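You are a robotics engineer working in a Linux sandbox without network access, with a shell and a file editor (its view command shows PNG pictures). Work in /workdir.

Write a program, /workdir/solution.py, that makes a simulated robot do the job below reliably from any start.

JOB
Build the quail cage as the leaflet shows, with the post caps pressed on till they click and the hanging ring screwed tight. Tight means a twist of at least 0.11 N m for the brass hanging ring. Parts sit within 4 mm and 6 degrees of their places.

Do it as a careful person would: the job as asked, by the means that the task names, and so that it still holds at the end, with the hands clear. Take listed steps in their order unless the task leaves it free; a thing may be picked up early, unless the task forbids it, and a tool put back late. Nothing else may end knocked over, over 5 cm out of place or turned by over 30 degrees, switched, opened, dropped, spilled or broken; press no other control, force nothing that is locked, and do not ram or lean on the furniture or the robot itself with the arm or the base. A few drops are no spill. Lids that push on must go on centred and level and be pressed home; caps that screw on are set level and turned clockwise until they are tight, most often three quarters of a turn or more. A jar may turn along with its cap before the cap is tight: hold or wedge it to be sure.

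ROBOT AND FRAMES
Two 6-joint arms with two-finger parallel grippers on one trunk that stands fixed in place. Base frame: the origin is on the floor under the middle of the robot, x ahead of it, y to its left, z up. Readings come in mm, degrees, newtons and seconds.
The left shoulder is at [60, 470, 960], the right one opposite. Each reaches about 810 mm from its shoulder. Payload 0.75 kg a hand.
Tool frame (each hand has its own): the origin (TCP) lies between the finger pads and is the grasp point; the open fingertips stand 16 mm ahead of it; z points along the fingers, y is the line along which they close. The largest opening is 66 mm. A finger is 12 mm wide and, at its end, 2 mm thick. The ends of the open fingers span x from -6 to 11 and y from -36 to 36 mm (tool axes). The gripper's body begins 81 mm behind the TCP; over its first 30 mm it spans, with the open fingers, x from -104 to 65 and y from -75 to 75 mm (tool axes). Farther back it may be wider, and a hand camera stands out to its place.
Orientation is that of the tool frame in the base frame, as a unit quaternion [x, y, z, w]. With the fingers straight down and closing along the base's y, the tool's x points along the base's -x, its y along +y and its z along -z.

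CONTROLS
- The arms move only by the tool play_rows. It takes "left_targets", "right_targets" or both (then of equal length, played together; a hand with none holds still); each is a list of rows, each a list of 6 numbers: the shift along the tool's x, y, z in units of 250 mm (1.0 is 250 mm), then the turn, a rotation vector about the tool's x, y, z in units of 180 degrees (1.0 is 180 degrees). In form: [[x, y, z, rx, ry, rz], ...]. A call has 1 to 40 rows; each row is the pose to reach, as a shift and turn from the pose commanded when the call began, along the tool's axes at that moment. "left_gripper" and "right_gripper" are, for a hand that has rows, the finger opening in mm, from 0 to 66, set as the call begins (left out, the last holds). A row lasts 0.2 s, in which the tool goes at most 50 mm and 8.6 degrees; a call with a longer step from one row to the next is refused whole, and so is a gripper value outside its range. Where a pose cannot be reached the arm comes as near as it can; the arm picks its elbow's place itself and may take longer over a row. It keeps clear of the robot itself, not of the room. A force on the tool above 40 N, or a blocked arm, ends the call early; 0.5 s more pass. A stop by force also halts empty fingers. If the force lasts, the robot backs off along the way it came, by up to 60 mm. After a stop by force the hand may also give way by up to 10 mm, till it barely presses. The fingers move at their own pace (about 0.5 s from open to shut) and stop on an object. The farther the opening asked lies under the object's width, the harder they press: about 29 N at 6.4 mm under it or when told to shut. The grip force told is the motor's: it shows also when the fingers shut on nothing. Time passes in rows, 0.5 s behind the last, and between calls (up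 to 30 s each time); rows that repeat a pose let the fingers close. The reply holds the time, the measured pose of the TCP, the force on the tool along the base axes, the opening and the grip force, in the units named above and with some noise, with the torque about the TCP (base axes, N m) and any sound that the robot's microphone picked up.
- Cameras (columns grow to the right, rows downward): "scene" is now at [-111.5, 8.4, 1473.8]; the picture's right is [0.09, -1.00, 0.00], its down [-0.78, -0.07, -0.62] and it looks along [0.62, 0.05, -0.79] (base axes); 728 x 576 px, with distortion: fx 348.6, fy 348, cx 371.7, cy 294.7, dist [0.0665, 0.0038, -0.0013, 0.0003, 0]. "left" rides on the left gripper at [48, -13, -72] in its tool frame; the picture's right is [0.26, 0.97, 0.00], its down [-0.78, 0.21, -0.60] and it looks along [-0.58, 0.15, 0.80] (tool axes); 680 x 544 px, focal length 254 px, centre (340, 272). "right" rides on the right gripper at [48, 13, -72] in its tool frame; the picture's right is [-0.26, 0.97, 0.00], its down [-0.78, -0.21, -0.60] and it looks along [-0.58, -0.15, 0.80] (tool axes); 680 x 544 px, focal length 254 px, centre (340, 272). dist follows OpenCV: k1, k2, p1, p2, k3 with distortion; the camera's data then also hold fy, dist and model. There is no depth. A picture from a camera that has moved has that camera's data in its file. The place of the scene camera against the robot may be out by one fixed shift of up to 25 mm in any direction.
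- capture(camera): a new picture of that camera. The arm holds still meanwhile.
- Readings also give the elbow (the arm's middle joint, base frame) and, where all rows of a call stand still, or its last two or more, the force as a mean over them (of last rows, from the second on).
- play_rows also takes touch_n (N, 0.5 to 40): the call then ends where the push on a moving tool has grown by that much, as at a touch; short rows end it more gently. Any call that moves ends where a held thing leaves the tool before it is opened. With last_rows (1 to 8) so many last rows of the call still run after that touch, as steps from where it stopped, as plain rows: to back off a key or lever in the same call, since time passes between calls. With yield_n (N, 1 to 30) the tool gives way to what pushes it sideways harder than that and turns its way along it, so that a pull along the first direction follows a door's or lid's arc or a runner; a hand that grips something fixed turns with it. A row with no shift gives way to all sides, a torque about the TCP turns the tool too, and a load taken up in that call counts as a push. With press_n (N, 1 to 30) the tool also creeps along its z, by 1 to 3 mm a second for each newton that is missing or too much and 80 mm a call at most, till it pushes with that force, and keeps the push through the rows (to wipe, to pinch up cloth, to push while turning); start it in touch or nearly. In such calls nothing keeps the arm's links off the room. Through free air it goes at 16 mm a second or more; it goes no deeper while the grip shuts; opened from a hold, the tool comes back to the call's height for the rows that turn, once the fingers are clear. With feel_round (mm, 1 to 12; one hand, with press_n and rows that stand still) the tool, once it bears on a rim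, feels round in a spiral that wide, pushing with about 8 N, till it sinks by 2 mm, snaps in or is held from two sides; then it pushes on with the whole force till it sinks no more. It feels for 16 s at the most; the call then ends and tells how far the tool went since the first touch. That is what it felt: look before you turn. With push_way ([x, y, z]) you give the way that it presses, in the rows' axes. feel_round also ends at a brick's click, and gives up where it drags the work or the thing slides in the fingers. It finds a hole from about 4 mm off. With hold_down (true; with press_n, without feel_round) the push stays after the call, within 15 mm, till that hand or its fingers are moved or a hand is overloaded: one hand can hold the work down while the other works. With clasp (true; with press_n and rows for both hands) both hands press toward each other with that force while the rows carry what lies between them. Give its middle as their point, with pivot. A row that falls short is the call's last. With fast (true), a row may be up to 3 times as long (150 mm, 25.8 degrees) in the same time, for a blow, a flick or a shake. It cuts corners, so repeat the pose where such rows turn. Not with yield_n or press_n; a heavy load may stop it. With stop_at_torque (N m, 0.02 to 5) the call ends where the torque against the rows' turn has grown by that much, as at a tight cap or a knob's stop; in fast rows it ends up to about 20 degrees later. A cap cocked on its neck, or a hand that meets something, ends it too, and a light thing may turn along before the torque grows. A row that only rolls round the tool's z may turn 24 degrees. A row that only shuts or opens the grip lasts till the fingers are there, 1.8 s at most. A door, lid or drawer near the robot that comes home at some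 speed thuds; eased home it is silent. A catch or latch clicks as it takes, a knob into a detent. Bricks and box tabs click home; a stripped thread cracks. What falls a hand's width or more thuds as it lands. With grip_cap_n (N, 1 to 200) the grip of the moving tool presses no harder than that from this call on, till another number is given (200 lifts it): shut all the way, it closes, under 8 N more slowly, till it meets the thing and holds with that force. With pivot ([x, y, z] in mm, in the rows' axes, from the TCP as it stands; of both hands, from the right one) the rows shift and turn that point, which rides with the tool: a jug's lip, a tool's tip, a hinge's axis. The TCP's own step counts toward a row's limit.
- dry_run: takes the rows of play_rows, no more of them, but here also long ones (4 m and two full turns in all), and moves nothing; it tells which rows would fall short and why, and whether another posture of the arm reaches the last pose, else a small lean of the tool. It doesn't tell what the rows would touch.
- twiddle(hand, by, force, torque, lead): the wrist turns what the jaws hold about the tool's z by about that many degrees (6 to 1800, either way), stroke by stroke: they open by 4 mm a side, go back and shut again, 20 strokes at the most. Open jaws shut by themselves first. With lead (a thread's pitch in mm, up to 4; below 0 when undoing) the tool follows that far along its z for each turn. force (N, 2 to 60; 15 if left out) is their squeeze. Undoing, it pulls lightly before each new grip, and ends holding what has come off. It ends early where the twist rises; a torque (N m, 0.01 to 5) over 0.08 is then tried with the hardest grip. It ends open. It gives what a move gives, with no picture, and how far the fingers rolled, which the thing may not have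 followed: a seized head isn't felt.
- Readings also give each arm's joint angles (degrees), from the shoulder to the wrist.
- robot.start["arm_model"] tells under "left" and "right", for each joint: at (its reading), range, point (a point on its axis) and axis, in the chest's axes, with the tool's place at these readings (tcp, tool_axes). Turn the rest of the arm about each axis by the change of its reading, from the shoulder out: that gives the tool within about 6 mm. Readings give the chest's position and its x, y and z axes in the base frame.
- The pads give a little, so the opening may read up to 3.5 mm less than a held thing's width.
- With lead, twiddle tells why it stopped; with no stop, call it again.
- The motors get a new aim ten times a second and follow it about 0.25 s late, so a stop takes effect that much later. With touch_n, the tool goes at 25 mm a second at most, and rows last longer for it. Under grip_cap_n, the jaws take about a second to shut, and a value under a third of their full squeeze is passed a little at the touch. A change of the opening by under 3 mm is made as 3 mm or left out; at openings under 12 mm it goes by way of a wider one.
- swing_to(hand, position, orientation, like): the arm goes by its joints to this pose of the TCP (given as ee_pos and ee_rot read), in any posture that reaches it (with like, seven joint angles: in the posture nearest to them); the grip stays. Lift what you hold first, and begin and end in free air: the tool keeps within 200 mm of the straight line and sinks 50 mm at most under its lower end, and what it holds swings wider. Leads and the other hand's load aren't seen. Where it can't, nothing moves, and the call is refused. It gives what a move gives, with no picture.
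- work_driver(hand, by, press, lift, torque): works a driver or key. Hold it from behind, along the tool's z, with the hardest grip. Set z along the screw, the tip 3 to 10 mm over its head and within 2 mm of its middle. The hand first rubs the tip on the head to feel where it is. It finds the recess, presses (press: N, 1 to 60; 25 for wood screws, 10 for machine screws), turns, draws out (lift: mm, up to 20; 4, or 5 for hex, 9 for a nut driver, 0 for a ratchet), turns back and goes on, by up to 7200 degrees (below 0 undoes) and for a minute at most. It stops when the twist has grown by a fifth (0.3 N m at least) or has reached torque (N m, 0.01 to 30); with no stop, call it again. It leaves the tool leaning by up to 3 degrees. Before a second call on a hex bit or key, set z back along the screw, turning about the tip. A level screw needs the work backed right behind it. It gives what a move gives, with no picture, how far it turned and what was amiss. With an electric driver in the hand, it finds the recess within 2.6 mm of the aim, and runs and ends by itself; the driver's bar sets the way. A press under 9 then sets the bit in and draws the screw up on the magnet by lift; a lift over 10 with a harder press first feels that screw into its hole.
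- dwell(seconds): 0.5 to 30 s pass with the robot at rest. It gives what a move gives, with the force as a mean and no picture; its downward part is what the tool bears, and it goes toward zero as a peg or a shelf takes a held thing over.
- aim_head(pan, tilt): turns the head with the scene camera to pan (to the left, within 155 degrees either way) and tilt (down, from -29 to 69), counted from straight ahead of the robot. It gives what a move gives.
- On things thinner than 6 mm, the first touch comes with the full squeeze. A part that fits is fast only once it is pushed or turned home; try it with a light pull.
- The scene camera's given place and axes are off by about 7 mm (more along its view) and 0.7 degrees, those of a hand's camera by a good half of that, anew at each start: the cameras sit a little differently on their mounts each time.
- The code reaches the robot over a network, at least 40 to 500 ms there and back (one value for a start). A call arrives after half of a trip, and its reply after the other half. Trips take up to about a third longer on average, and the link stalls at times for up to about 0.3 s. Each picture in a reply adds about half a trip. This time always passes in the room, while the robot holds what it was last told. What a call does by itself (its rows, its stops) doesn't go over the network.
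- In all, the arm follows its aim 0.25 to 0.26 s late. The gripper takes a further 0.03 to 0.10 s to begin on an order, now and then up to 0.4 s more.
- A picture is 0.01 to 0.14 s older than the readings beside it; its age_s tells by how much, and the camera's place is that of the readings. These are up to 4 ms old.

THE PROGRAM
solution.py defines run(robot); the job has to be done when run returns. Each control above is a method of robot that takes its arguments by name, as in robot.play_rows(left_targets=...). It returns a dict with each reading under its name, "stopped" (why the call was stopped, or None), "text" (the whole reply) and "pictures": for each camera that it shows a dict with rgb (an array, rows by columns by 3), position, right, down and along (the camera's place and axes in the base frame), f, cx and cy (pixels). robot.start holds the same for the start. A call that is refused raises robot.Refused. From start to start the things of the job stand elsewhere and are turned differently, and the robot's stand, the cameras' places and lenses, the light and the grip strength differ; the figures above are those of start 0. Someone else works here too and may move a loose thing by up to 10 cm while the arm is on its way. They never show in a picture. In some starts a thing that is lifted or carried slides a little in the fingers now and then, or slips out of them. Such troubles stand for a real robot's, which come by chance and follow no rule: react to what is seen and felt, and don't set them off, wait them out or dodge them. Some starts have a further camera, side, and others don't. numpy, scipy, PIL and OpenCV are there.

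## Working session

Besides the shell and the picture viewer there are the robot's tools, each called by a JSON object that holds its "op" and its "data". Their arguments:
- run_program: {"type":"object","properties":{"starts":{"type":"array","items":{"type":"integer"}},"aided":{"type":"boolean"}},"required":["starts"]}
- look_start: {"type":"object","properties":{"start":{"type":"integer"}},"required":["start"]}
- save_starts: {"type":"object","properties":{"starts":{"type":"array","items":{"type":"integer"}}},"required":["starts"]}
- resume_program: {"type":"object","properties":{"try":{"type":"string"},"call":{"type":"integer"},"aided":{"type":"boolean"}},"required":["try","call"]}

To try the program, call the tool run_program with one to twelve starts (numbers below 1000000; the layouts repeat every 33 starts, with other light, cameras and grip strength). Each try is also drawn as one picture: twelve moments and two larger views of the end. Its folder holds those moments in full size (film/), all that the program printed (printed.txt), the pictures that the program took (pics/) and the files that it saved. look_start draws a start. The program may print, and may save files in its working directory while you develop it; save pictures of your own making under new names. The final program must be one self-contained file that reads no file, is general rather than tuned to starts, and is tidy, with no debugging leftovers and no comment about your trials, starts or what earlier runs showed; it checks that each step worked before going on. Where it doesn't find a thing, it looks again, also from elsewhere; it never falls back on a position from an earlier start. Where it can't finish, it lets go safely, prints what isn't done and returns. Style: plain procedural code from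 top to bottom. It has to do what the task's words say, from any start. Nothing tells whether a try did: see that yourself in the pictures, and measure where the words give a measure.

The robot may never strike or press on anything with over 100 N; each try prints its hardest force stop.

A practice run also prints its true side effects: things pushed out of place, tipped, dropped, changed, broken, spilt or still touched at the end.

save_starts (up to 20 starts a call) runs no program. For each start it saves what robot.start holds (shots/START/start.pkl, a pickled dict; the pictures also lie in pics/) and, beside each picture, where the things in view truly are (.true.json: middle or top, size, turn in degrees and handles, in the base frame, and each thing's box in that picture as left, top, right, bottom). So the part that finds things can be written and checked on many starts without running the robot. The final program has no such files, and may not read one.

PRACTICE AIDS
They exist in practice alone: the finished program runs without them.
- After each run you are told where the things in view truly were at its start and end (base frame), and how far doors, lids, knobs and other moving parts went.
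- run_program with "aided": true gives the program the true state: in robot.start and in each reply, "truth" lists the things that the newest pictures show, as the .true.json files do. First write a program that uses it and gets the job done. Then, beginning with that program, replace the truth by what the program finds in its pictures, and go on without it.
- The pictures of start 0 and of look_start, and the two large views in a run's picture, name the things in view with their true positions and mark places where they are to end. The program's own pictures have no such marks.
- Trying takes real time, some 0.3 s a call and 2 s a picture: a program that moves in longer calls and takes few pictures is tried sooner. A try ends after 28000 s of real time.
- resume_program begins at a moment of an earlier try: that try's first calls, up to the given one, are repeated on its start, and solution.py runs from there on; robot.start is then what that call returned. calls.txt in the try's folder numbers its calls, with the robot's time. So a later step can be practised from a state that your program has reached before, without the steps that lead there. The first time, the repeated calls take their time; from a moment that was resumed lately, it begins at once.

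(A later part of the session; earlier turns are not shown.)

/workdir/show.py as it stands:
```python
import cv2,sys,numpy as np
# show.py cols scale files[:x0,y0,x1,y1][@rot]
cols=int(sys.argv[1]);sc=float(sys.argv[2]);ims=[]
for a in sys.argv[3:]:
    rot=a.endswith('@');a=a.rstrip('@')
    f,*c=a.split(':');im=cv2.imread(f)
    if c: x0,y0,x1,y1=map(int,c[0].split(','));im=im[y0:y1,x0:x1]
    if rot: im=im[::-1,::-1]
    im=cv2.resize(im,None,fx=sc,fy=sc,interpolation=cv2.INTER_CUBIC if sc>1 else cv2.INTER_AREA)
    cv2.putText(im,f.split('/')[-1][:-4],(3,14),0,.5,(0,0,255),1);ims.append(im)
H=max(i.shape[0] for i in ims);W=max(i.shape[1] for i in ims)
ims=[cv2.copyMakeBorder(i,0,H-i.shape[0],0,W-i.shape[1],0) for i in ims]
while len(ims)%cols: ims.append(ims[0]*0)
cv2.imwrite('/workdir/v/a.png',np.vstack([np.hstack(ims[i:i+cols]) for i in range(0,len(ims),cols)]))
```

View /workdir/v/a.png

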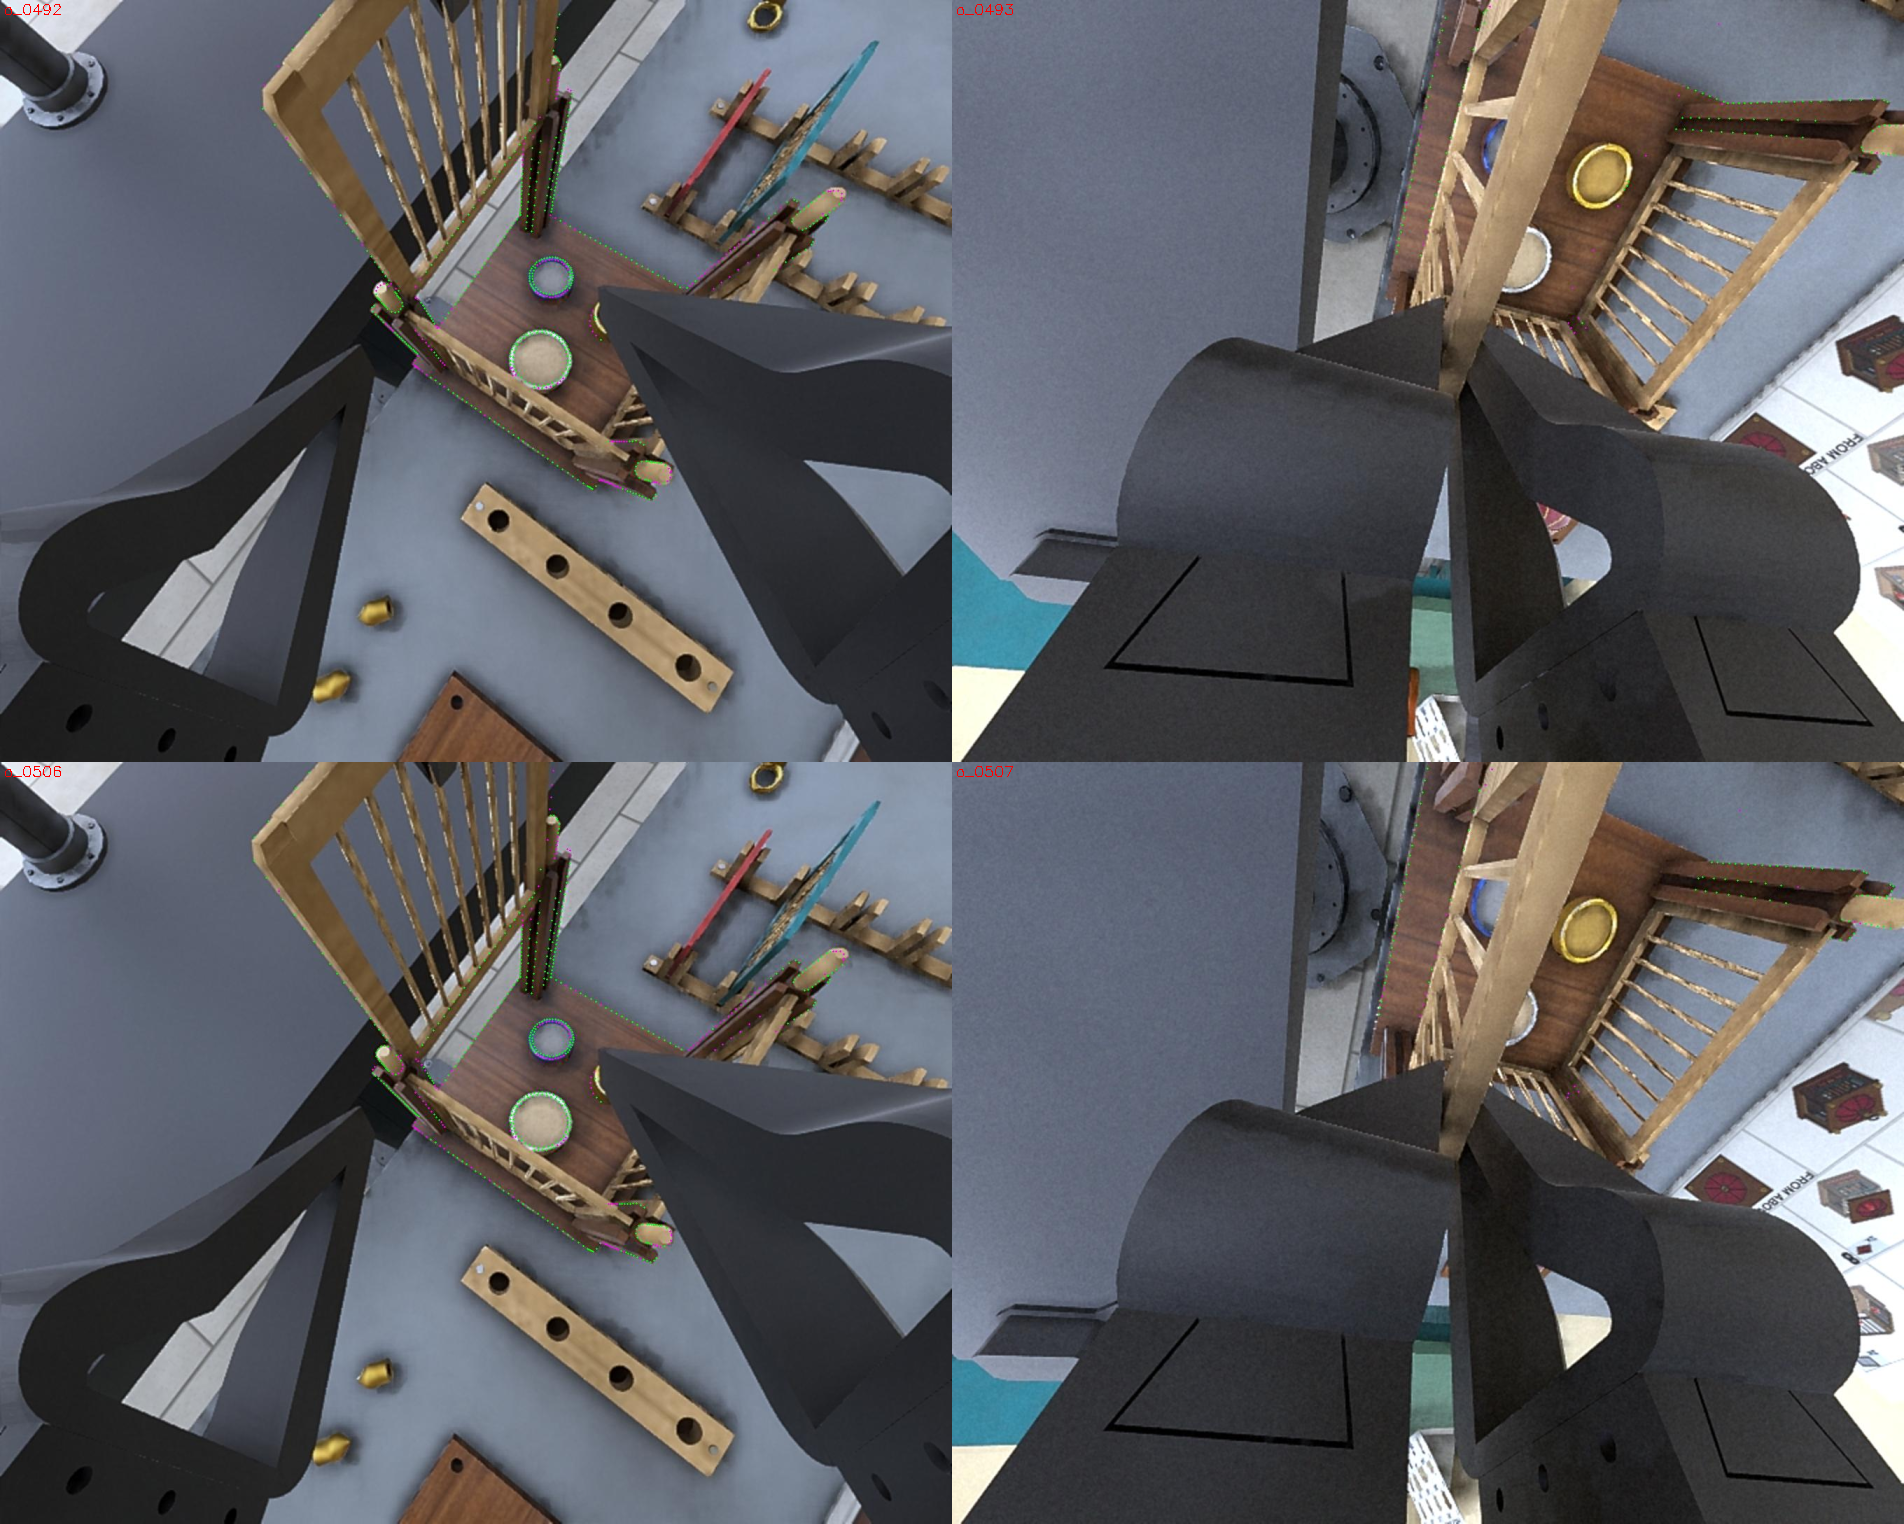

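```bash
cd /workdir; grep -h "PRINT\|CK\|STOPPED\|SOUND" runs/023_start3/log.txt | cut -c1-120 | sed 's/ wall [0-9]* cpu.*//' | sed -n 10,30p; a=$(grep -m1 "CK place_wall back" runs/023_start3/log.txt | sed 's/^\[\([0-9]*\).*/\1/'); python3 dev/lg.py 023_start3 $((a-45)) 590 | cut -c1-230 | grep -v "try slid" | sed 's/dish=.*yellow=[0-9]* //' | cut -c1-200
```

```text
[92 202s] CK clear_away cap 3 right
[92 202s] CK draw_floor 
[109 232s] CK place_cup dish
[134 280s] CK place_cup blue
[164 332s] CK place_cup yellow
[169 353s] PRINT Trying again: the yellow is not where it was
[198 397s] CK place_post 
[228 441s] CK place_post 
[264 497s] CK place_post 
[294 544s] CK place_post 
[331 601s] CK place_wall left
[368 664s] CK place_wall back
[409 734s] CK place_wall right
[478 865s] CK place gate
[583 1032s] PRINT Trying again: the gate does not go into its place
[676 1151s] PRINT Trying again: the gate does not go into its place
[787 1308s] PRINT Trying again: the gate does not go into its place
[882 1437s] PRINT Trying again: the gate does not go into its place
[996 1596s] PRINT Trying again: the gate does not go into its place
[1094 1720s] PRINT STOPPED AS the gate does not go into its place
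[1117 1765s] PRINT FINISHED
326 lowered to 1.0
331 lr p1=98 p2=78 f=52 p3=86 | F[-10.5 -9.4] post 3[ 0.5 0. -0.9]t0/0.2
331 sits post 3 True [0.4 0.9]
331 CK place_wall left
334 l w2=89 | wall 2[ -9.6 -10.3 0.6]t0/0.1
336 l w2=95 | wall 2[-9.9 -9.6 0.6]t0/0.1
339 fingers 0 2.6 25.7
341 l w2=100 | wall 2[ -9.3 -11.9 1.1]t0/0.5
345 rl p0=89 p1=72 p2=95 p3=70 f=35 w2=100 w 2:[-2.5 -1.9 0.3 -0. -0.3 0.5] | F[-9.4 -9.8] wall 2[-0.7 -0.2 -0.9]t0/0.2
348 rl p0=73 p1=76 p2=98 p3=85 f=40 w2=95 | F[ -9.1 -10. ] wall 2[-1.6 0.7 -0.9]t0/0.3
353 lowered to 129.6
355 rl p0=67 p1=78 p2=100 p3=75 f=71 w2=95 | F[ -9. -10.2] wall 2[-1.7 0.4 0.2]t0/0.2
363 lowered to 0.2
363 go_on 0.2
368 rl p0=76 p1=45 p2=91 p3=81 f=31 w2=93 | F[ -9.1 -10.1] wall 2[-2.1 0.3 0.2]t0/0.7
368 sits wall 2 True [1.1 1.2]
368 CK place_wall back
372 l w1=86 | wall 1[ -9.4 -10.6 0.5]t0/0.2
374 l w1=89 | wall 1[ -9.2 -10.6 0.4]t0/0.3
377 fingers 0 2.7 25.6
379 l w1=94 | wall 1[ -9.8 -11.6 0.3]t0/1.0
382 rl p0=81 p1=87 p2=86 p3=64 f=32 w1=82 | F[ -9.1 -10. ] wall 1[-0.7 -0.1 -1.1]t1/0.8
385 rl p0=76 p1=89 p2=94 p3=66 f=32 w1=85 | F[-9. -9.8] wall 1[-0.9 -0.3 -0.7]t1/0.3
395 lowered to 126.2
397 rl p0=74 p1=87 p2=94 p3=63 f=35 w1=86 | F[-8.9 -9.7] wall 1[-0.5 -0.1 -0.9]t0/0.2
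404 lowered to -0.0
404 go_on -0.0
409 rl p0=46 p1=91 p2=89 p3=75 f=27 w1=100 | F[-8.6 -9.5] wall 1[-1. -1. 0.9]t0/0.5
409 sits wall 1 True [0.9 1.]
409 CK place_wall right
413 l w0=86 | wall 0[-9.2 -9.7 0.5]t0/0.4
415 l w0=86 | wall 0[-9. -9.2 0.6]t0/0.4
420 fingers 0 3.6 25.4
422 l w0=97 w 0:[-1.8 -0.2 0.3 -0. 0.1 0.7] | wall 0[-10.1 -10.2 -0.2]t0/0.5
429 rl p0=14 p2=89 f=69 w0=71 w 0:[1.8 -1.1 -5.9 0. 2.8 -1.5] | F[-8.2 -9.4] wall 0[ 5.9 0. -6.9]t1/2.8
432 rl dish=100 blue=61 p0=64 p2=74 p3=84 f=40 w0=70 p 0:[1.9 -0.7 0.1 0.6 0.4 -0.2] p 1:[1.8 0.3 0. 0. 0. -0.4] w 0:[-5.8 -2.1 5. -0.8 -3.1 -0.1] | F[-6.9 -9.6] wall 0[-4.6 1.2 -1.5]t1/0.4
435 rl dish=92 blue=67 p0=64 p2=69 p3=82 f=37 w0=77 w 0:[-1.6 -1.5 -0.7 -0. 0.6 0.1] | F[-7.1 -9.3] wall 0[-4.7 2. -1. ]t1/0.6
442 lowered to 128.4
444 rl dish=80 blue=68 p0=63 p1=58 p2=34 p3=86 f=30 w0=92 | F[-6.8 -9.2] wall 0[-3.9 1. -1.4]t1/0.8
453 lowered to 10.5
453 go_on 10.5
458 rl p1=80 p2=74 p3=46 f=39 w0=84 p 1:[-1.1 -1.6 0. -0.8 -0.3 0.5] p 2:[0.3 0. 0. -2. 2.9 0.7] p 3:[0.5 -1.7 -0. 1.5 -0.4 0.8] w 0:[0.4 -1.3 7.5 0.4 1.1 0.7] | F[ -7.1 -10.1] post 0[-5.9 0.3 -1. ]t3
462 r p2=28 w0=90 blue:[-1.7 1.3 0. 0. 0. -0.5] p 1:[-0.5 1.7 0. -0.1 -0. -0.7] p 2:[-2. 0.1 -0. 0.1 0.2 -0.4] p 3:[-2.2 1.7 0. 0.1 0. -0.5] w 0:[-2.4 -0.4 0.8 0.2 0.1 0.4] | F[-8.4 -9.2] post 0[-5. -
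464 r p2=22 w0=90 | F[-8.8 -8.8] post 0[-4.7 -0.8 -1. ]t3/0.3 post 2[-3.1 4. -1.3]t4/3.5 post 3[ 6.1 -1.8 -0.9]t5/1.8 wall 0[-3. -0.3 -1. ]t2/1.4
467 fingers 0 2.6 25.5
470 lowered to 2.8
475 lr p0=88 w0=81 p 0:[0.9 -0.2 -0. -1. 2.8 -0.8] | F[-8. -8.8] post 2[-3.4 1.9 -1.3]t5/3.5 post 3[ 7.9 -1.5 -0.9]t6/1.8 wall 0[-2.7 -0.4 -4. ]t3/0.4
478 lr p0=63 p2=68 p3=85 w0=86 dish:[-1.7 -0. 0. -0. 0. 0.4] yellow:[-1.9 -0.5 -0. -0.1 -0. 0.4] p 0:[-2.2 0.3 0.2 0.7 0.6 0.4] p 1:[-2.2 -0.8 0. -0. -0. 0.4] p 3:[-1.2 -1.1 -0.2 -0.8 -2.7 0.2] f:[-1.
478 sits wall 0 True [3.3 6.]
478 CK place gate
483 l gate=84 | gate[-11.1 -10. -0. ]t0/0.9
485 l gate=83 | gate[-11.6 -10.1 -0. ]t0/1.2
489 fingers 0 2.6 26.5
491 l gate=53 gate:[-1.6 -0.7 0.1 -0.1 0.5 0.2] | gate[-11.4 -10.8 -0.1]t1/1.2
496 rl p1=77 p2=61 p3=60 f=67 gate=74 gate:[0.7 -3.2 -0.1 0.8 -0.2 0.6] | F[-10. -9.7] post 3[ 3.9 -0.9 -1.2]t6/4.1 gate[ 0.5 0.8 -0.2]t1/0.9
499 rl p1=66 p2=50 p3=60 f=61 gate=66 | F[-9.7 -9.5] post 3[ 4.1 -1.2 -1.2]t6/4.2 gate[-0.5 0.3 0. ]t1/0.6
505 lowered to 128.4
507 rl p1=65 p3=68 f=59 gate=87 gate:[2. -4. -3.3 -8.1 1.8 0.9] | F[-9.7 -9.6] post 3[ 3.4 0.2 -1.2]t6/4.5 gate[ 2.3 1.3 -2.2]t11/8.3
507 go_on 140.0
512 rl p1=72 p3=84 f=58 gate=85 p 1:[1.2 1.9 0. 0.7 -0.3 -1.1] p 2:[-1.9 -1.1 -0. -0. -0. -1.] p 3:[-2. 1.9 -0. 0.8 -0.7 -1.3] gate:[0.2 -2.5 0.1 -1.5 -0.1 -0.5] | F[-10.1 -9.1] gate[ 2.8 0.5 -2.4]t4/
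518 lowered to 129.4
520 rl p1=60 p3=81 f=44 gate=75 gate:[-0.6 -1.8 0.7 -1.2 0. -0.5] | F[-10.1 -9.2] gate[ 1.7 1. -0.8]t2/1.2
520 go_on 140.0
528 rl p0=76 p1=76 p3=74 f=52 gate=87 dish:[2.6 -0.8 0. -0. 0. 0.] blue:[2.6 -0.8 0. -0. 0. -0.] yellow:[2.6 -0.8 0. 0. -0. -0.] p 0:[2.6 -0.8 -0. -0.8 0. -0.5] p 1:[2.9 -0.7 0.1 -1.4 -0.2 -1.9] p 2:[
536 lowered to 128.9
538 rl p0=85 p1=82 p3=71 f=56 gate=76 | F[-7.7 -9.7] gate[ 0.9 0.4 -0.2]t1/0.5
538 go_on 140.0
543 rl p0=83 p1=77 p3=72 f=70 gate=84 | F[-7.5 -9. ] gate[0.8 0.4 0.1]t1/0.3
549 lowered to 128.2
551 rl p0=79 p1=71 p3=69 f=60 gate=76 | F[-7.5 -8.9] gate[0.9 0.7 0.5]t1/0.3
551 go_on 140.0
558 rl p1=100 p3=85 f=42 gate=76 dish:[-1.8 -0.6 -0. 0. -0. 0.4] yellow:[-2. -1.1 -0. 0. 0. 0.4] p 0:[-2.4 -0.2 -0. -0. 0. 0.4] p 1:[-2.3 -1.4 0. 0.4 -0.1 0.1] f:[-1.8 -0.8 -0. 0. 0. 0.4] gate:[-1.5 -
565 lowered to 128.4
567 rl p1=81 p3=84 f=42 gate=67 gate:[0.5 -1.9 0.1 1.3 -0.4 -0.] | F[-9.7 -9.6] gate[ 0.3 -1.1 0.5]t3/1.6
567 go_on 140.0
572 rl p1=83 p3=81 f=31 gate=78 | F[-9.7 -9.8] gate[-0.2 1.1 0.7]t2/1.2
580 lowered to 129.6
582 rl p1=81 p3=89 f=32 gate=67 gate:[-0.1 -2. 0.3 0.7 -0.1 -0.1] | F[ -9.8 -10. ] gate[-0.4 -0.3 0.9]t2/0.9
582 go_on 140.0
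583 PRINT Trying again: the gate does not go into its place
585 l gate=76 gate:[0.9 -1.7 2.4 0.2 2.6 0.4] | gate[-8.8 -9.8 0.6]t2/2.5
588 rl p1=88 p2=65 p3=80 f=33 gate=71 | F[-9.8 -9.6] gate[ 0.9 0.7 -0.4]t1/0.3
```

```bash
cd /workdir; sed -n 1,416p src/c_see.py
```

```text
# ---------------------------------------------------------------- the filter

JOINT_OFFSET = np.array([0.8, 0.8, 0.8, 2.2, 2.2, 2.0])  # standard deviations before anything is seen
JOINT_PLAY = np.array([0.14, 0.14, 0.16, 0.22, 0.3, 0.22])  # what changes from one posture to the next


def new_block(spread):
    """Appends unknowns with these standard deviations to the filter and returns their slice."""
    block = slice(len(W.x), len(W.x) + len(spread))
    W.x = np.r_[W.x, np.zeros(len(spread))]
    W.P = np.pad(W.P, (0, len(spread)))
    W.P[block, block] = np.diag(np.square(spread))
    return block


def kind(name):
    return name.split()[0]


def known(name):
    return name in W.bodies and W.bodies[name].present


def put(name, parent, local, spread):
    """Notes that a body lies at this pose on its parent: a body, a hand or None, the room."""
    if name not in W.bodies:
        W.bodies[name] = SimpleNamespace(block=new_block(spread))
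    body = W.bodies[name]
    body.parent, body.local, body.present = parent, local, kind(name) in W.shapes
    W.x[body.block] = W.P[body.block, :] = W.P[:, body.block] = 0
    loosen(name, spread)


def loosen(name, spread):
    block = W.bodies[name].block
    W.P[block, block] += np.diag(np.square(spread))


def shift(name, local, spread):
    """Notes that a body has moved to about this pose on its parent."""
    W.bodies[name].local, W.x[W.bodies[name].block] = local, 0
    loosen(name, spread)


def belief():
    return W.x.copy(), W.P.copy(), {name: body.local for name, body in W.bodies.items()}, W.shares


def believe(x, P, poses, shares):
    W.x, W.P, W.shares = x.copy(), P.copy(), shares
    for name, local in poses.items():
        W.bodies[name].local = local


def joint_error(hand):
    return W.x[W.arm[hand].offset] + W.x[W.arm[hand].play]


def angles(hand):
    """The true joint angles, as far as they are known."""
    return W.arm[hand].q + joint_error(hand)


def locate(name):
    """True pose of a body, hand or camera, and its twist for a unit change of each unknown."""
    if name is None:
        return np.eye(4), np.zeros((6, len(W.x)))
    if name in HANDS:
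        arm, J = W.arm[name], locate(name + " base")[1]
        tool, points, axes = links(name, angles(name))
        J[:, arm.offset] = J[:, arm.play] = twists(points, axes)
        return tool, J
    body, M = W.bodies[name], where(name)
    parent, J = locate(body.parent)
    J[:, body.block] = np.hstack([np.vstack([parent[:3, :3], np.zeros((3, 3))]), twists(M[:3, 3], parent[:3, :3].T)])
    return M, J


def where(name):
    if name is None:
        return np.eye(4)
    if name in HANDS:
        return forward(name, angles(name))
    body = W.bodies[name]
    change = W.x[body.block]
    return where(body.parent) @ pose(body.local[:3, 3] + change[:3], turn(change[3:]) @ body.local[:3, :3])


def note_joints(hand, q):
    """Takes in new joint angles; the farther the arm went, the less is known of its play."""
    arm = W.arm[hand]
    kept = np.exp(-np.abs(q - arm.q).sum() / 60)
    W.x[arm.play] *= kept
    W.P[arm.play, :] *= kept
    W.P[:, arm.play] *= kept
    W.P[arm.play, arm.play] += np.diag(JOINT_PLAY ** 2 * (1 - kept ** 2))
    arm.q = q


# ---------------------------------------------------------------- pictures and rays

FINGER_HULLS = ([(-1, 0, 16), (6.4, 0, 16), (8.7, 2, 16), (-3, 2, 16), (-27, 7, -56), (-16, 32, -56),
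                 (21, 32, -50), (30, 6, -50)],
                [(x, y, z) for y in (4, 38) for x, z in ((26, -36), (35, -42), (35, -54), (27, -75), (-27, -75),
                                                         (-27, -50))])
FINGER_EDGES = (((6.4, 0.03, 16), (-1, 0.03, 16), (0, -1, 1)), ((-1, 0.03, 16), (-17.6, 4.66, -30), (-1, -1, 0)),
                ((8.66, 2.04, 16), (13.9, 13.53, -10), (1, 1, 0)))  # from, to, way out; y counts from the pad


def camera_pose(data):
    u, _, vt = np.linalg.svd(np.array([data["right"], data["down"], data["along"]]).T)
    return pose(data["position"], u @ vt)


def project(pic, C, points):
    local = (points - C[:3, 3]) @ C[:3, :3]
    return local[..., :2] / np.maximum(local[..., 2:], 1.0) * pic.f + pic.centre


def back_project(pic, C, pixels, height):
    rays = np.c_[(np.reshape(pixels, (-1, 2)) - pic.centre) / pic.f, np.ones(np.size(pixels) // 2)] @ C[:3, :3].T
    return C[:3, 3] + rays * (height - C[2, 3]) / np.minimum(rays[:, 2:], -1e-3)


def lens_of(camera, data):
    """A picture without its pixels."""
    return SimpleNamespace(camera=camera, eye=camera + " eye", f=data["f"], size=np.array(data["rgb"].shape[1::-1]),
                           centre=np.array([data["cx"], data["cy"]]) - 0.5, hidden=None, slopes={})


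def finger_mask(pic):
    mask = np.zeros(pic.size[::-1], np.uint8)
    if pic.camera in HANDS:
        mount, half = inv(where(pic.camera)) @ where(pic.eye), W.arm[pic.camera].opening / 2
        for hull in FINGER_HULLS:
            for side in (-1, 1):
                u = project(pic, mount, (np.array(hull) + [0, half, 0]) * [1, side, 1])
                cv2.fillConvexPoly(mask, cv2.convexHull(np.clip(u, -4000, 4000).astype(np.int32)), 1)
        mask[-60:] = 1  # the gripper's body may show here
    return cv2.dilate(mask, np.ones((7, 7), np.uint8)) > 0


def develop(camera, data):
    """Makes a picture free of distortion and colour cast, by the colour of the table or else of the wood."""
    pic = lens_of(camera, data)
    rgb = np.ascontiguousarray(data["rgb"])
    if "dist" in data:
        K = np.array([[pic.f, 0, pic.centre[0]], [0, data.get("fy", pic.f), pic.centre[1]], [0, 0, 1]])
        ideal = K.copy()
        ideal[1, 1] = pic.f
        maps = cv2.initUndistortRectifyMap(K, np.array(data["dist"]), None, ideal, tuple(pic.size), cv2.CV_32FC1)
        rgb = cv2.remap(rgb, *maps, cv2.INTER_CUBIC, borderMode=cv2.BORDER_REPLICATE)
    pic.hidden = finger_mask(pic)
    grid = np.stack(np.meshgrid(*(np.arange(4, n, 10) for n in pic.size)), -1).reshape(-1, 2)
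    C = where(pic.eye)
    spots = back_project(pic, C, grid, TABLE)
    on_table = (spots[:, 0] > 270) & (spots[:, 0] < 700) & (np.abs(spots[:, 1] - 50) < 520)
    due = first_hits(C[:3, 3], spots, solids(), arm_balls_seen(camera))[1]
    for colour, usable in (("walnut", True), ("table", on_table)):
        some = grid[usable & (due == COLOURS[colour]).all(1) & ~pic.hidden[grid[:, 1], grid[:, 0]]]
        if len(some) > (60 if colour == "table" else 300):
            W.gain[camera] = COLOURS[colour] / np.maximum(np.median(rgb[some[:, 1], some[:, 0]], axis=0), 10)
    pic.rgb = rgb.astype(np.float32) * W.gain[camera].astype(np.float32)
    return pic


def solids(without="", moved=None):
    """The solids in the room but for a body and what rides on it; moved gives other poses for some bodies."""
    rows, axes, owners = [], [], []
    for name, body in W.bodies.items():
        if body.present and without not in family_line(name):
            M, own = (moved[name] if name in (moved or ()) else where(name)), W.shapes[kind(name)].solids
            rows.append(np.c_[carry(M, own[:, :3]), own[:, 3:]])
            axes.append(np.broadcast_to(M[:3, :3], (len(own), 3, 3)))
            owners += [name] * len(own)
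    rows = np.vstack(rows)
    return SimpleNamespace(middle=rows[:, :3], axes=np.vstack(axes), half=rows[:, 3:6], round=rows[:, 6] > 0,
                           opaque=rows[:, 7] > 0, colour=rows[:, 8:], owner=np.array(owners))


def first_hits(eye, points, world, balls, skip=None):
    """Distance along each ray from the eye through a point to the first solid, and that solid's colour.
    The arms' balls are black. The round solids of the body skip are passed through."""
    rays = unit(points - eye)
    reach, colour = np.full(len(rays), np.inf), np.tile(np.array(COLOURS["table"], float), (len(rays), 1))
    towards = world.middle - eye
    miss = (towards ** 2).sum(1) - np.maximum(rays @ towards.T, 0) ** 2
    ray, k = np.nonzero((miss < (world.half ** 2).sum(1)) & world.opaque & ~(world.round & (world.owner == skip)))
    start = -np.einsum("ki,kij->kj", towards[k], world.axes[k])
    way = np.einsum("ki,kij->kj", rays[ray], world.axes[k]) + 1e-9
    ends = np.stack([(-world.half[k] - start) / way, (world.half[k] - start) / way])
    enter, leave = ends.min(0), ends.max(0)
    a, b = (way[:, :2] ** 2).sum(1), (way * start)[:, :2].sum(1)
    root = np.sqrt(np.maximum(b * b - a * ((start[:, :2] ** 2).sum(1) - world.half[k, 0] ** 2), 0))
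    enter = np.maximum(enter.max(1), np.where(world.round[k], (-b - root) / a, 0))
    leave = np.minimum(leave.min(1), np.where(world.round[k], (-b + root) / a, np.inf))
    order = np.nonzero(enter < leave)[0]
    order = order[np.argsort(-enter[order])]
    reach[ray[order]], colour[ray[order]] = enter[order], world.colour[k[order]]
    if len(balls):
        towards = balls[:, :3] - eye
        along = rays @ towards.T
        nearest = np.where((along > 0) & ((towards ** 2).sum(1) - along ** 2 < balls[:, 3] ** 2), along, np.inf).min(1)
        colour[nearest < reach] = 0
        reach = np.minimum(reach, nearest)
    return reach, colour


def inside(pic, u, border=4):
    ok = (u > border).all(-1) & (u < pic.size - 1 - border).all(-1)
    if pic.hidden is not None:
        k = np.clip(u, 0, pic.size - 1).astype(int)
        ok &= ~pic.hidden[k[..., 1], k[..., 0]]
    return ok


def edge_view(pic, C, points, along, out):
    """Pixels of edge samples, their outward normals in the picture, and how they move with the points."""
    u = project(pic, C, points)
    local = (points - C[:3, 3]) @ C[:3, :3]
    depth = np.maximum(local[:, 2], 1.0)[:, None, None]
    slope = pic.f / depth * (C[:3, :2].T - local[:, :2, None] / depth * C[:3, 2])
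    normal = unit(np.einsum("nij,nj->ni", slope, along))[:, ::-1] * [1, -1]
    normal *= np.where(np.einsum("ni,nij,nj->n", normal, slope, out) < 0, -1, 1)[:, None]
    motion = np.concatenate([slope, cross(points[:, None], slope)], axis=2)
    return SimpleNamespace(points=points, u=u, normal=normal, motion=motion,
                           row=np.einsum("ni,nij->nj", normal, motion))


def visible_edges(pic, C, name, M, world, balls):
    """Those edges of a body at the pose M that should show in the picture, with their colour contrast."""
    own, eye = W.shapes[kind(name)], C[:3, 3]
    edges = own.edges if M[2, 2] > 0.7 else own.tipped
    sight = carry(inv(M), eye) - edges[:, :3]
    edges = edges[(sight * edges[:, 9:12]).sum(1) * (sight * edges[:, 12:15]).sum(1) < 0]
    points = carry(M, edges[:, :3])
    keep = inside(pic, project(pic, C, points)) & ((points - eye) @ C[:3, 2] > 25)
    edges, points = edges[keep], points[keep]
    along, out = edges[:, 3:6] @ M[:3, :3].T, edges[:, 6:9] @ M[:3, :3].T
    distance, sight = norm(points - eye, axis=1), unit(points - eye)
    aside = unit(cross(along, sight))
    aside *= np.sign((aside * out).sum(1))[:, None]
    painted = edges[:, 18:].any(1)
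    nudge = np.where(painted, 0, 1.5 * distance / pic.f)[:, None] * aside
    reach, beyond = first_hits(eye, points + nudge, world, balls, name)
    beyond[painted] = edges[painted, 18:]
    step, shade = beyond - edges[:, 15:18], unit(beyond + edges[:, 15:18])
    weights = step - 0.7 * (step * shade).sum(1)[:, None] * shade
    contrast = (unit(weights) * step).sum(1)
    keep = (reach > distance - 1.5) & beyond.any(1) & (contrast > 12) & (norm(cross(along, sight), axis=1) > 0.15)
    keep &= ~painted | ((-sight @ M[:3, :3] * edges[:, 9:12]).sum(1) > 0.25)
    view = edge_view(pic, C, points[keep], along[keep], out[keep])
    view.weights, view.contrast = unit(weights[keep]), contrast[keep]
    return view


def finger_edges(pic):
    tool, half, rows = where(pic.camera), W.arm[pic.camera].opening / 2, []
    for start, end, out in np.array(FINGER_EDGES):
        for side in (-1, 1):
            points = start + np.linspace(0.2, 0.8, 10)[:, None] * (end - start) + [0, half, 0]
            rows.append(np.hstack([points, np.tile(np.r_[unit(end - start), out], (10, 1))]) * np.tile([1, side, 1], 3))
    rows = np.vstack(rows)
    view = edge_view(pic, where(pic.eye), carry(tool, rows[:, :3]), rows[:, 3:6] @ tool[:3, :3].T,
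                     rows[:, 6:] @ tool[:3, :3].T)
    view.weights, view.contrast = np.full((len(rows), 3), 3 ** -0.5), np.full(len(rows), 150.0)
    return view


# ---------------------------------------------------------------- fitting edges

def edge_scores(pic, view, u, blur):
    """How well (0 to 1) the picture shows the view's edges if they lie at the pixels u[guess, sample]."""
    if blur not in pic.slopes:
        soft = cv2.GaussianBlur(pic.rgb, (0, 0), blur) * (2.5 * np.hypot(blur, 1))
        pic.slopes[blur] = np.concatenate(np.gradient(soft, axis=(1, 0)), axis=2).reshape(-1, 6)
    k = np.clip(np.rint(u), 0, pic.size - 1).astype(np.int32)
    wanted = (view.normal[:, :, None] * (view.weights / view.contrast[:, None])[:, None]).reshape(-1, 6)
    strength = np.einsum("gnk,nk->gn", pic.slopes[blur][k[..., 1] * pic.size[0] + k[..., 0]], wanted.astype(np.float32))
    return np.clip(strength * 1.6, -0.2, 1)


def thinned(view, count):
    keep = np.unique(np.linspace(0, len(view.u) - 1, count).astype(int))
    return SimpleNamespace(**{key: value[keep] for key, value in vars(view).items()})


def joint_view(pic, C, names):
    """The visible edges of several bodies, as one view."""
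    world, balls = solids(), arm_balls_seen(pic.camera)
    views = [vars(visible_edges(pic, C, name, where(name), world, balls)) for name in names]
    return SimpleNamespace(**{key: np.concatenate([view[key] for view in views]) for key in views[0]})


def search(pic, view, J, least_sway=1.2):
    """Draws changes of the unknowns from their spread and narrows them down to the one that fits best."""
    view = thinned(view, 120)
    values, vectors = np.linalg.eigh(J @ W.P @ J.T)
    keep = values > 1e-12
    root = vectors[:, keep] * np.sqrt(values[keep])
    motion = view.motion @ root
    sway = np.sqrt((motion ** 2).sum((1, 2)).mean())
    if sway < least_sway:
        return np.zeros(len(W.x))
    guesses = W.dice.normal(size=(int(np.clip(12 * sway ** 2, 150, 2500)), keep.sum())) * 1.3
    guesses[0] = 0
    jitter = np.linalg.cholesky(inv(np.einsum("nik,nil->kl", motion, motion) / len(motion) + 4 * np.eye(keep.sum())))
    for blur in [b for b in (4, 4, 2, 2, 1, 1) if b <= max(min(sway / 2, norm(view.u.std(0)) / 5), 1)]:
        u = view.u + (guesses @ motion.reshape(-1, keep.sum()).T).reshape(len(guesses), -1, 2)
        merit = edge_scores(pic, view, u, blur).mean(1) - 0.006 * (guesses ** 2).sum(1)
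        best = guesses[np.argsort(-merit)[:12]]
        steps = 0.7 * blur * W.dice.normal(size=(360, keep.sum())) @ jitter.T
        guesses = np.vstack([guesses[:1], best, np.repeat(best, 30, 0) + steps])
    return W.P @ J.T @ (vectors[:, keep] / np.sqrt(values[keep])) @ best[0]


def edge_offsets(pic, view, window):
    """For each sample, how far out along its normal the edge lies (pixels), and how clearly it shows."""
    s = np.arange(-5, 5.01, 0.5)
    tangent = view.normal[:, ::-1] * [1, -1]
    grid = (view.u[:, None, None] + s[:, None, None] * view.normal[:, None, None]
            + np.array([-1, 0, 1])[:, None] * tangent[:, None, None]).astype(np.float32).reshape(len(view.u), -1, 2)
    colours = cv2.remap(pic.rgb, grid, None, cv2.INTER_CUBIC, borderMode=cv2.BORDER_REPLICATE)
    level = np.einsum("nsk,nk->ns", colours.reshape(len(view.u), len(s), 3, 3).mean(2), view.weights)
    rise, s = level[:, 4:] - level[:, :-4], s[3:-3]
    before, here, after = rise[:, :-2], rise[:, 1:-1], rise[:, 2:]
    peak = np.where((here >= before) & (here > after), np.minimum(here / view.contrast[:, None], 0.8), 0)
    at = np.arange(len(peak)), (peak * np.exp(-0.5 * (s / window) ** 2)).argmax(1)
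    offset = s[at[1]] + 0.25 * (before - after)[at] / np.minimum((before - 2 * here + after)[at], -1e-6)
    clear = np.where((peak[at] > 0.12) & (here[at] > 4), np.minimum(peak[at] / 0.35, 1), 0)
    return np.where(clear > 0, offset, 0), clear


def information(view, weight):
    """Weighted normal equations of a twist. Neighbouring samples err alike, so many count little more than
    some, and the whole outline may be too wide or too narrow."""
    weight = weight / 0.35 ** 2 / (1 + weight.sum() / 40)
    rows = view.row - weight @ view.row / (weight.sum() + 0.25 ** -2)
    return (rows * weight[:, None]).T


def fit(pic, name, least=0.45, aligned=False):
    """Fits a body (or the fingers, for a hand's name) to a picture. Returns the share of its edges that were
    found, or None if too little of it is in view. Below the share least, nothing is changed. If the cage has been
    aligned as a whole, a part of it is searched for only within its own play."""
    prior, balls, share = W.x.copy(), arm_balls_seen(pic.camera), None
    for window in (0, 2.5, 1.5, 1.0):
        (C, JC), (M, JM) = locate(pic.eye), locate(name)
        J = JM - JC
        view = finger_edges(pic) if name in HANDS else visible_edges(pic, C, name, M, solids(), balls)
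        if len(view.u) < 12:
            W.x = prior
            return share and 0.0
        if not window:
            if aligned:
                J = (JM - locate(W.bodies[name].parent)[1]) * (name != "floor")
            W.x = prior + search(pic, view, J)
            share = 1.0
            continue
        offset, clear = edge_offsets(pic, view, window)
        PJ, done, twist = W.P @ J.T, J @ (W.x - prior), np.zeros(6)
        for _ in range(4):
            miss = offset - view.row @ twist
            gather = information(view, clear / (1 + (miss / (0.6 * window)) ** 2) ** 2)
            H = gather @ view.row
            damp = inv(np.eye(6) + H @ J @ PJ)
            pull = damp @ (gather @ offset + H @ done)
            twist = J @ PJ @ pull - done
        W.x = prior + PJ @ pull
        share = np.mean((clear > 0) & (np.abs(offset - view.row @ twist) < 1.0))
    if share < least or pull @ J @ PJ @ pull > 40:
        W.x = prior
        return min(share, least - 0.01)
    W.P -= PJ @ damp @ H @ PJ.T
    W.P = (W.P + W.P.T) / 2
    return share


def family_line(name):
    """The body and all that it rides on."""
    return [name] + (family_line(W.bodies[name].parent) if name in W.bodies else [])


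def with_riders(name):
    """The body and all that rides on it."""
    return [other for other in PARTS if known(other) and name in family_line(other)]


# ---------------------------------------------------------------- the arms as balls

HAND_BALLS = np.array([(x, y, -98, 19) for x in (-14, 16) for y in (-58, -29, 0, 29, 58)]
                      + [(48, 0, -97, 18), (-48, 0, -104, 24), (-80, 0, -108, 27), (-55, 0, -140, 30),
                         (0, 0, -130, 33), (0, 0, -165, 33), (0, 0, -200, 38)], float)
FINGER_BALLS = np.array([(0.5, 1.4, 14.4, 1.6), (5, 1.4, 14.4, 1.6), (-1, 3, 9, 3), (6.5, 3, 9, 3), (-2, 5, 2, 4.5),
                         (7.5, 5, 2, 4.5), (-3, 8, -7, 6), (8.5, 8, -7, 6), (-5, 12, -19, 9), (10.5, 12, -19, 9),
                         (-7, 17, -35, 13), (13, 17, -35, 13), (-10, 21, -55, 17), (17, 21, -52, 17),
                         (-8, 22, -74, 18), (12, 22, -74, 18)], float)


def hand_balls(hand, opening):
    """Balls (middle, radius) that cover the hand, in the tool's frame."""
    finger = FINGER_BALLS + [0, opening / 2, 0, 0]
    return np.vstack([finger, finger * [1, -1, 1, 1], HAND_BALLS, [*W.bodies[hand + " eye"].local[:3, 3], 18]])


def arm_balls(hand, q, on_tool):
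    tool, points, _ = links(hand, q)
    share = np.linspace(0, 1, 8)[:, None]
    tube = np.vstack([points[1] + share[4:] * (points[2] - points[1]), points[2] + share[1:] * (points[3] - points[2])])
    return np.vstack([np.c_[carry(tool, on_tool[:, :3]), on_tool[:, 3]], np.c_[tube, np.full(len(tube), 42.0)]])


def arm_balls_seen(camera):
    return np.vstack([arm_balls(h, angles(h), hand_balls(h, W.arm[h].opening)) for h in HANDS if h != camera])
```

```bash
cd /workdir; python3 dev/lg.py 023_start3 420 458 m | sed 's/dish=.*yellow=[0-9]* //' | cut -c1-250; python3 show.py 2 0.7 runs/023_start3/o_0428.jpg runs/023_start3/o_0429.jpg runs/023_start3/o_0434.jpg runs/023_start3/o_0443.jpg
```

```text
420 fingers 0 3.6 25.4
421 l [470.8 269.6 910.2] err [-0.7 -0.8 -0.1 -0. 0.1 -0.4] F [-0.3, -0.2, -6.6] c
422 l w0=97 w 0:[-1.8 -0.2 0.3 -0. 0.1 0.7] | wall 0[-10.1 -10.2 -0.2]t0/0.5
423 r [330. -470. 1080.] err [-0.1 1.9 -0.5 0.2 0.1 -0.2] F [8.3, 0.4, 5.6] 
427 l [308.3 -45.8 1066.4] err [-0.7 0.7 -1.4 0.5 -0.1 -0.2] F [-4.6, 20.4, -6.9] 
429 try slid wall 0 [0. -0. 0. -0. 0. -0.]
429 rl p0=14 p2=89 f=69 w0=71 w 0:[1.8 -1.1 -5.9 0. 2.8 -1.5] | F[-8.2 -9.4] wall 0[ 5.9 0. -6.9]t1/2.8
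430 r [424.9 -160.3 1050.9] err [-0.7 -0.3 0. -0.1 0.1 0.1] F [-15.1, -6.8, -4.3] 
432 rl dish=100 blue=61 p0=64 p2=74 p3=84 f=40 w0=70 p 0:[1.9 -0.7 0.1 0.6 0.4 -0.2] p 1:[1.8 0.3 0. 0. 0. -0.4] w 0:[-5.8 -2.1 5. -0.8 -3.1 -0.1] | F[-6.9 -9.6] wall 0[-4.6 1.2 -1.5]t1/0.4
433 l [316.3 -46.4 1032.8] err [-0.1 -0. 0.2 -0. -0. -0.3] F [0.5, -3.4, 4.6] 
435 rl dish=92 blue=67 p0=64 p2=69 p3=82 f=37 w0=77 w 0:[-1.6 -1.5 -0.7 -0. 0.6 0.1] | F[-7.1 -9.3] wall 0[-4.7 2. -1. ]t1/0.6
436 l [316.1 -46.4 1030.3] err [0.6 0.2 3.4 -0.2 -0.3 0.1] F [4.1, -14.9, 1.6] 
437 l [316.1 -46.4 1030.3] err [0.7 -0.5 -4.9 0.4 -0.1 -0.1] F [-2.8, 14.5, -3.9] 
438 l [316.1 -46.4 1030.3] err [-0.2 -1.6 1.8 -0.2 -0.2 -0.1] F [0.3, -0.1, -5.3] 
439 l [316.1 -46.4 1030.3] err [0.1 -1. 2.9 -0.4 -0.1 0.1] F [1.0, -5.0, -3.4] 
440 l [316.1 -46.4 1026.8] err [-0.1 -0.6 1.8 -0.2 -0. -0.] F [4.2, -23.8, 4.9] 
441 l [316.1 -46.4 1023.3] err [-0.7 0.4 0.2 -0.3 0.1 0.1] F [5.0, -23.1, 2.9] c
442 l [316.1 -46.4 1019.8] err [0.9 1.3 -6. 0.7 0.2 -0.3] F [-4.9, 18.8, -5.1] c
442 lowered to 128.4
444 rl dish=80 blue=68 p0=63 p1=58 p2=34 p3=86 f=30 w0=92 | F[-6.8 -9.2] wall 0[-3.9 1. -1.4]t1/0.8
445 l [316.6 -46.5 992.5] err [-2.1 -0.3 1.2 -0.1 0. -0.1] F [5.1, -21.7, 2.3] c
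446 l [316.6 -46.5 972.5] err [-1.2 -0.5 -1. 0.3 0.2 -0.1] F [-0.5, -3.5, 4.2] c
447 l [316.6 -46.5 952.5] err [-0.7 0.9 -0.4 0.3 0.1 -0.] F [0.2, -3.2, 4.2] c
448 l [316.6 -46.5 932.5] err [-0.5 0.5 0.1 0.2 0. 0.1] F [-0.8, -1.4, 3.4] c
449 l [316.6 -46.5 912.5] err [-1. 0.8 0.2 0.1 0.1 0.2] F [-0.5, -3.8, 5.1] c
450 l [316.6 -46.5 894.4] err [-1.2 -0.1 4.2 -0.2 -0.4 0.2] F [-1.8, -3.7, 7.8] c
451 l [316.6 -46.5 891.9] err [-1.1 -0.2 5.7 -0.2 -0.4 0.] F [-1.1, -2.6, 8.4] c
452 l [316.6 -46.5 889.4] err [-0.8 -0.7 7.3 -0.2 -0.6 -0.2] F [-1.4, -3.0, 8.5] c
453 l [316.6 -46.5 886.9] err [-0.2 -1.2 8.7 -0.3 -0.9 -0.4] F [-1.2, -3.7, 10.1] c
453 lowered to 10.5
453 go_on 10.5
454 fingers 19 19.4 0.0
455 l [286.7 -49. 929.2] err [0.4 -0.2 2.1 -0.2 -0.3 -0.1] F [-0.3, -1.0, -7.0] c
456 anchor left [-0.02 0.3 -0.01 0.1 0.04 0.]
458 rl p1=80 p2=74 p3=46 f=39 w0=84 p 1:[-1.1 -1.6 0. -0.8 -0.3 0.5] p 2:[0.3 0. 0. -2. 2.9 0.7] p 3:[0.5 -1.7 -0. 1.5 -0.4 0.8] w 0:[0.4 -1.3 7.5 0.4 1.1 0.7] | F[ -7.1 -10.1] post 0[-5.9 0.3 -1. ]t3/0.3 post 2[-2.6 5.3 -1.3]t4/3.4 post 3[ 7.2 -2.6 
458 plan wall 0 ('right', 0.16, 'tilt', 0, 'w', 6, array([0., 0., 133.]), 'drop', 0)
```

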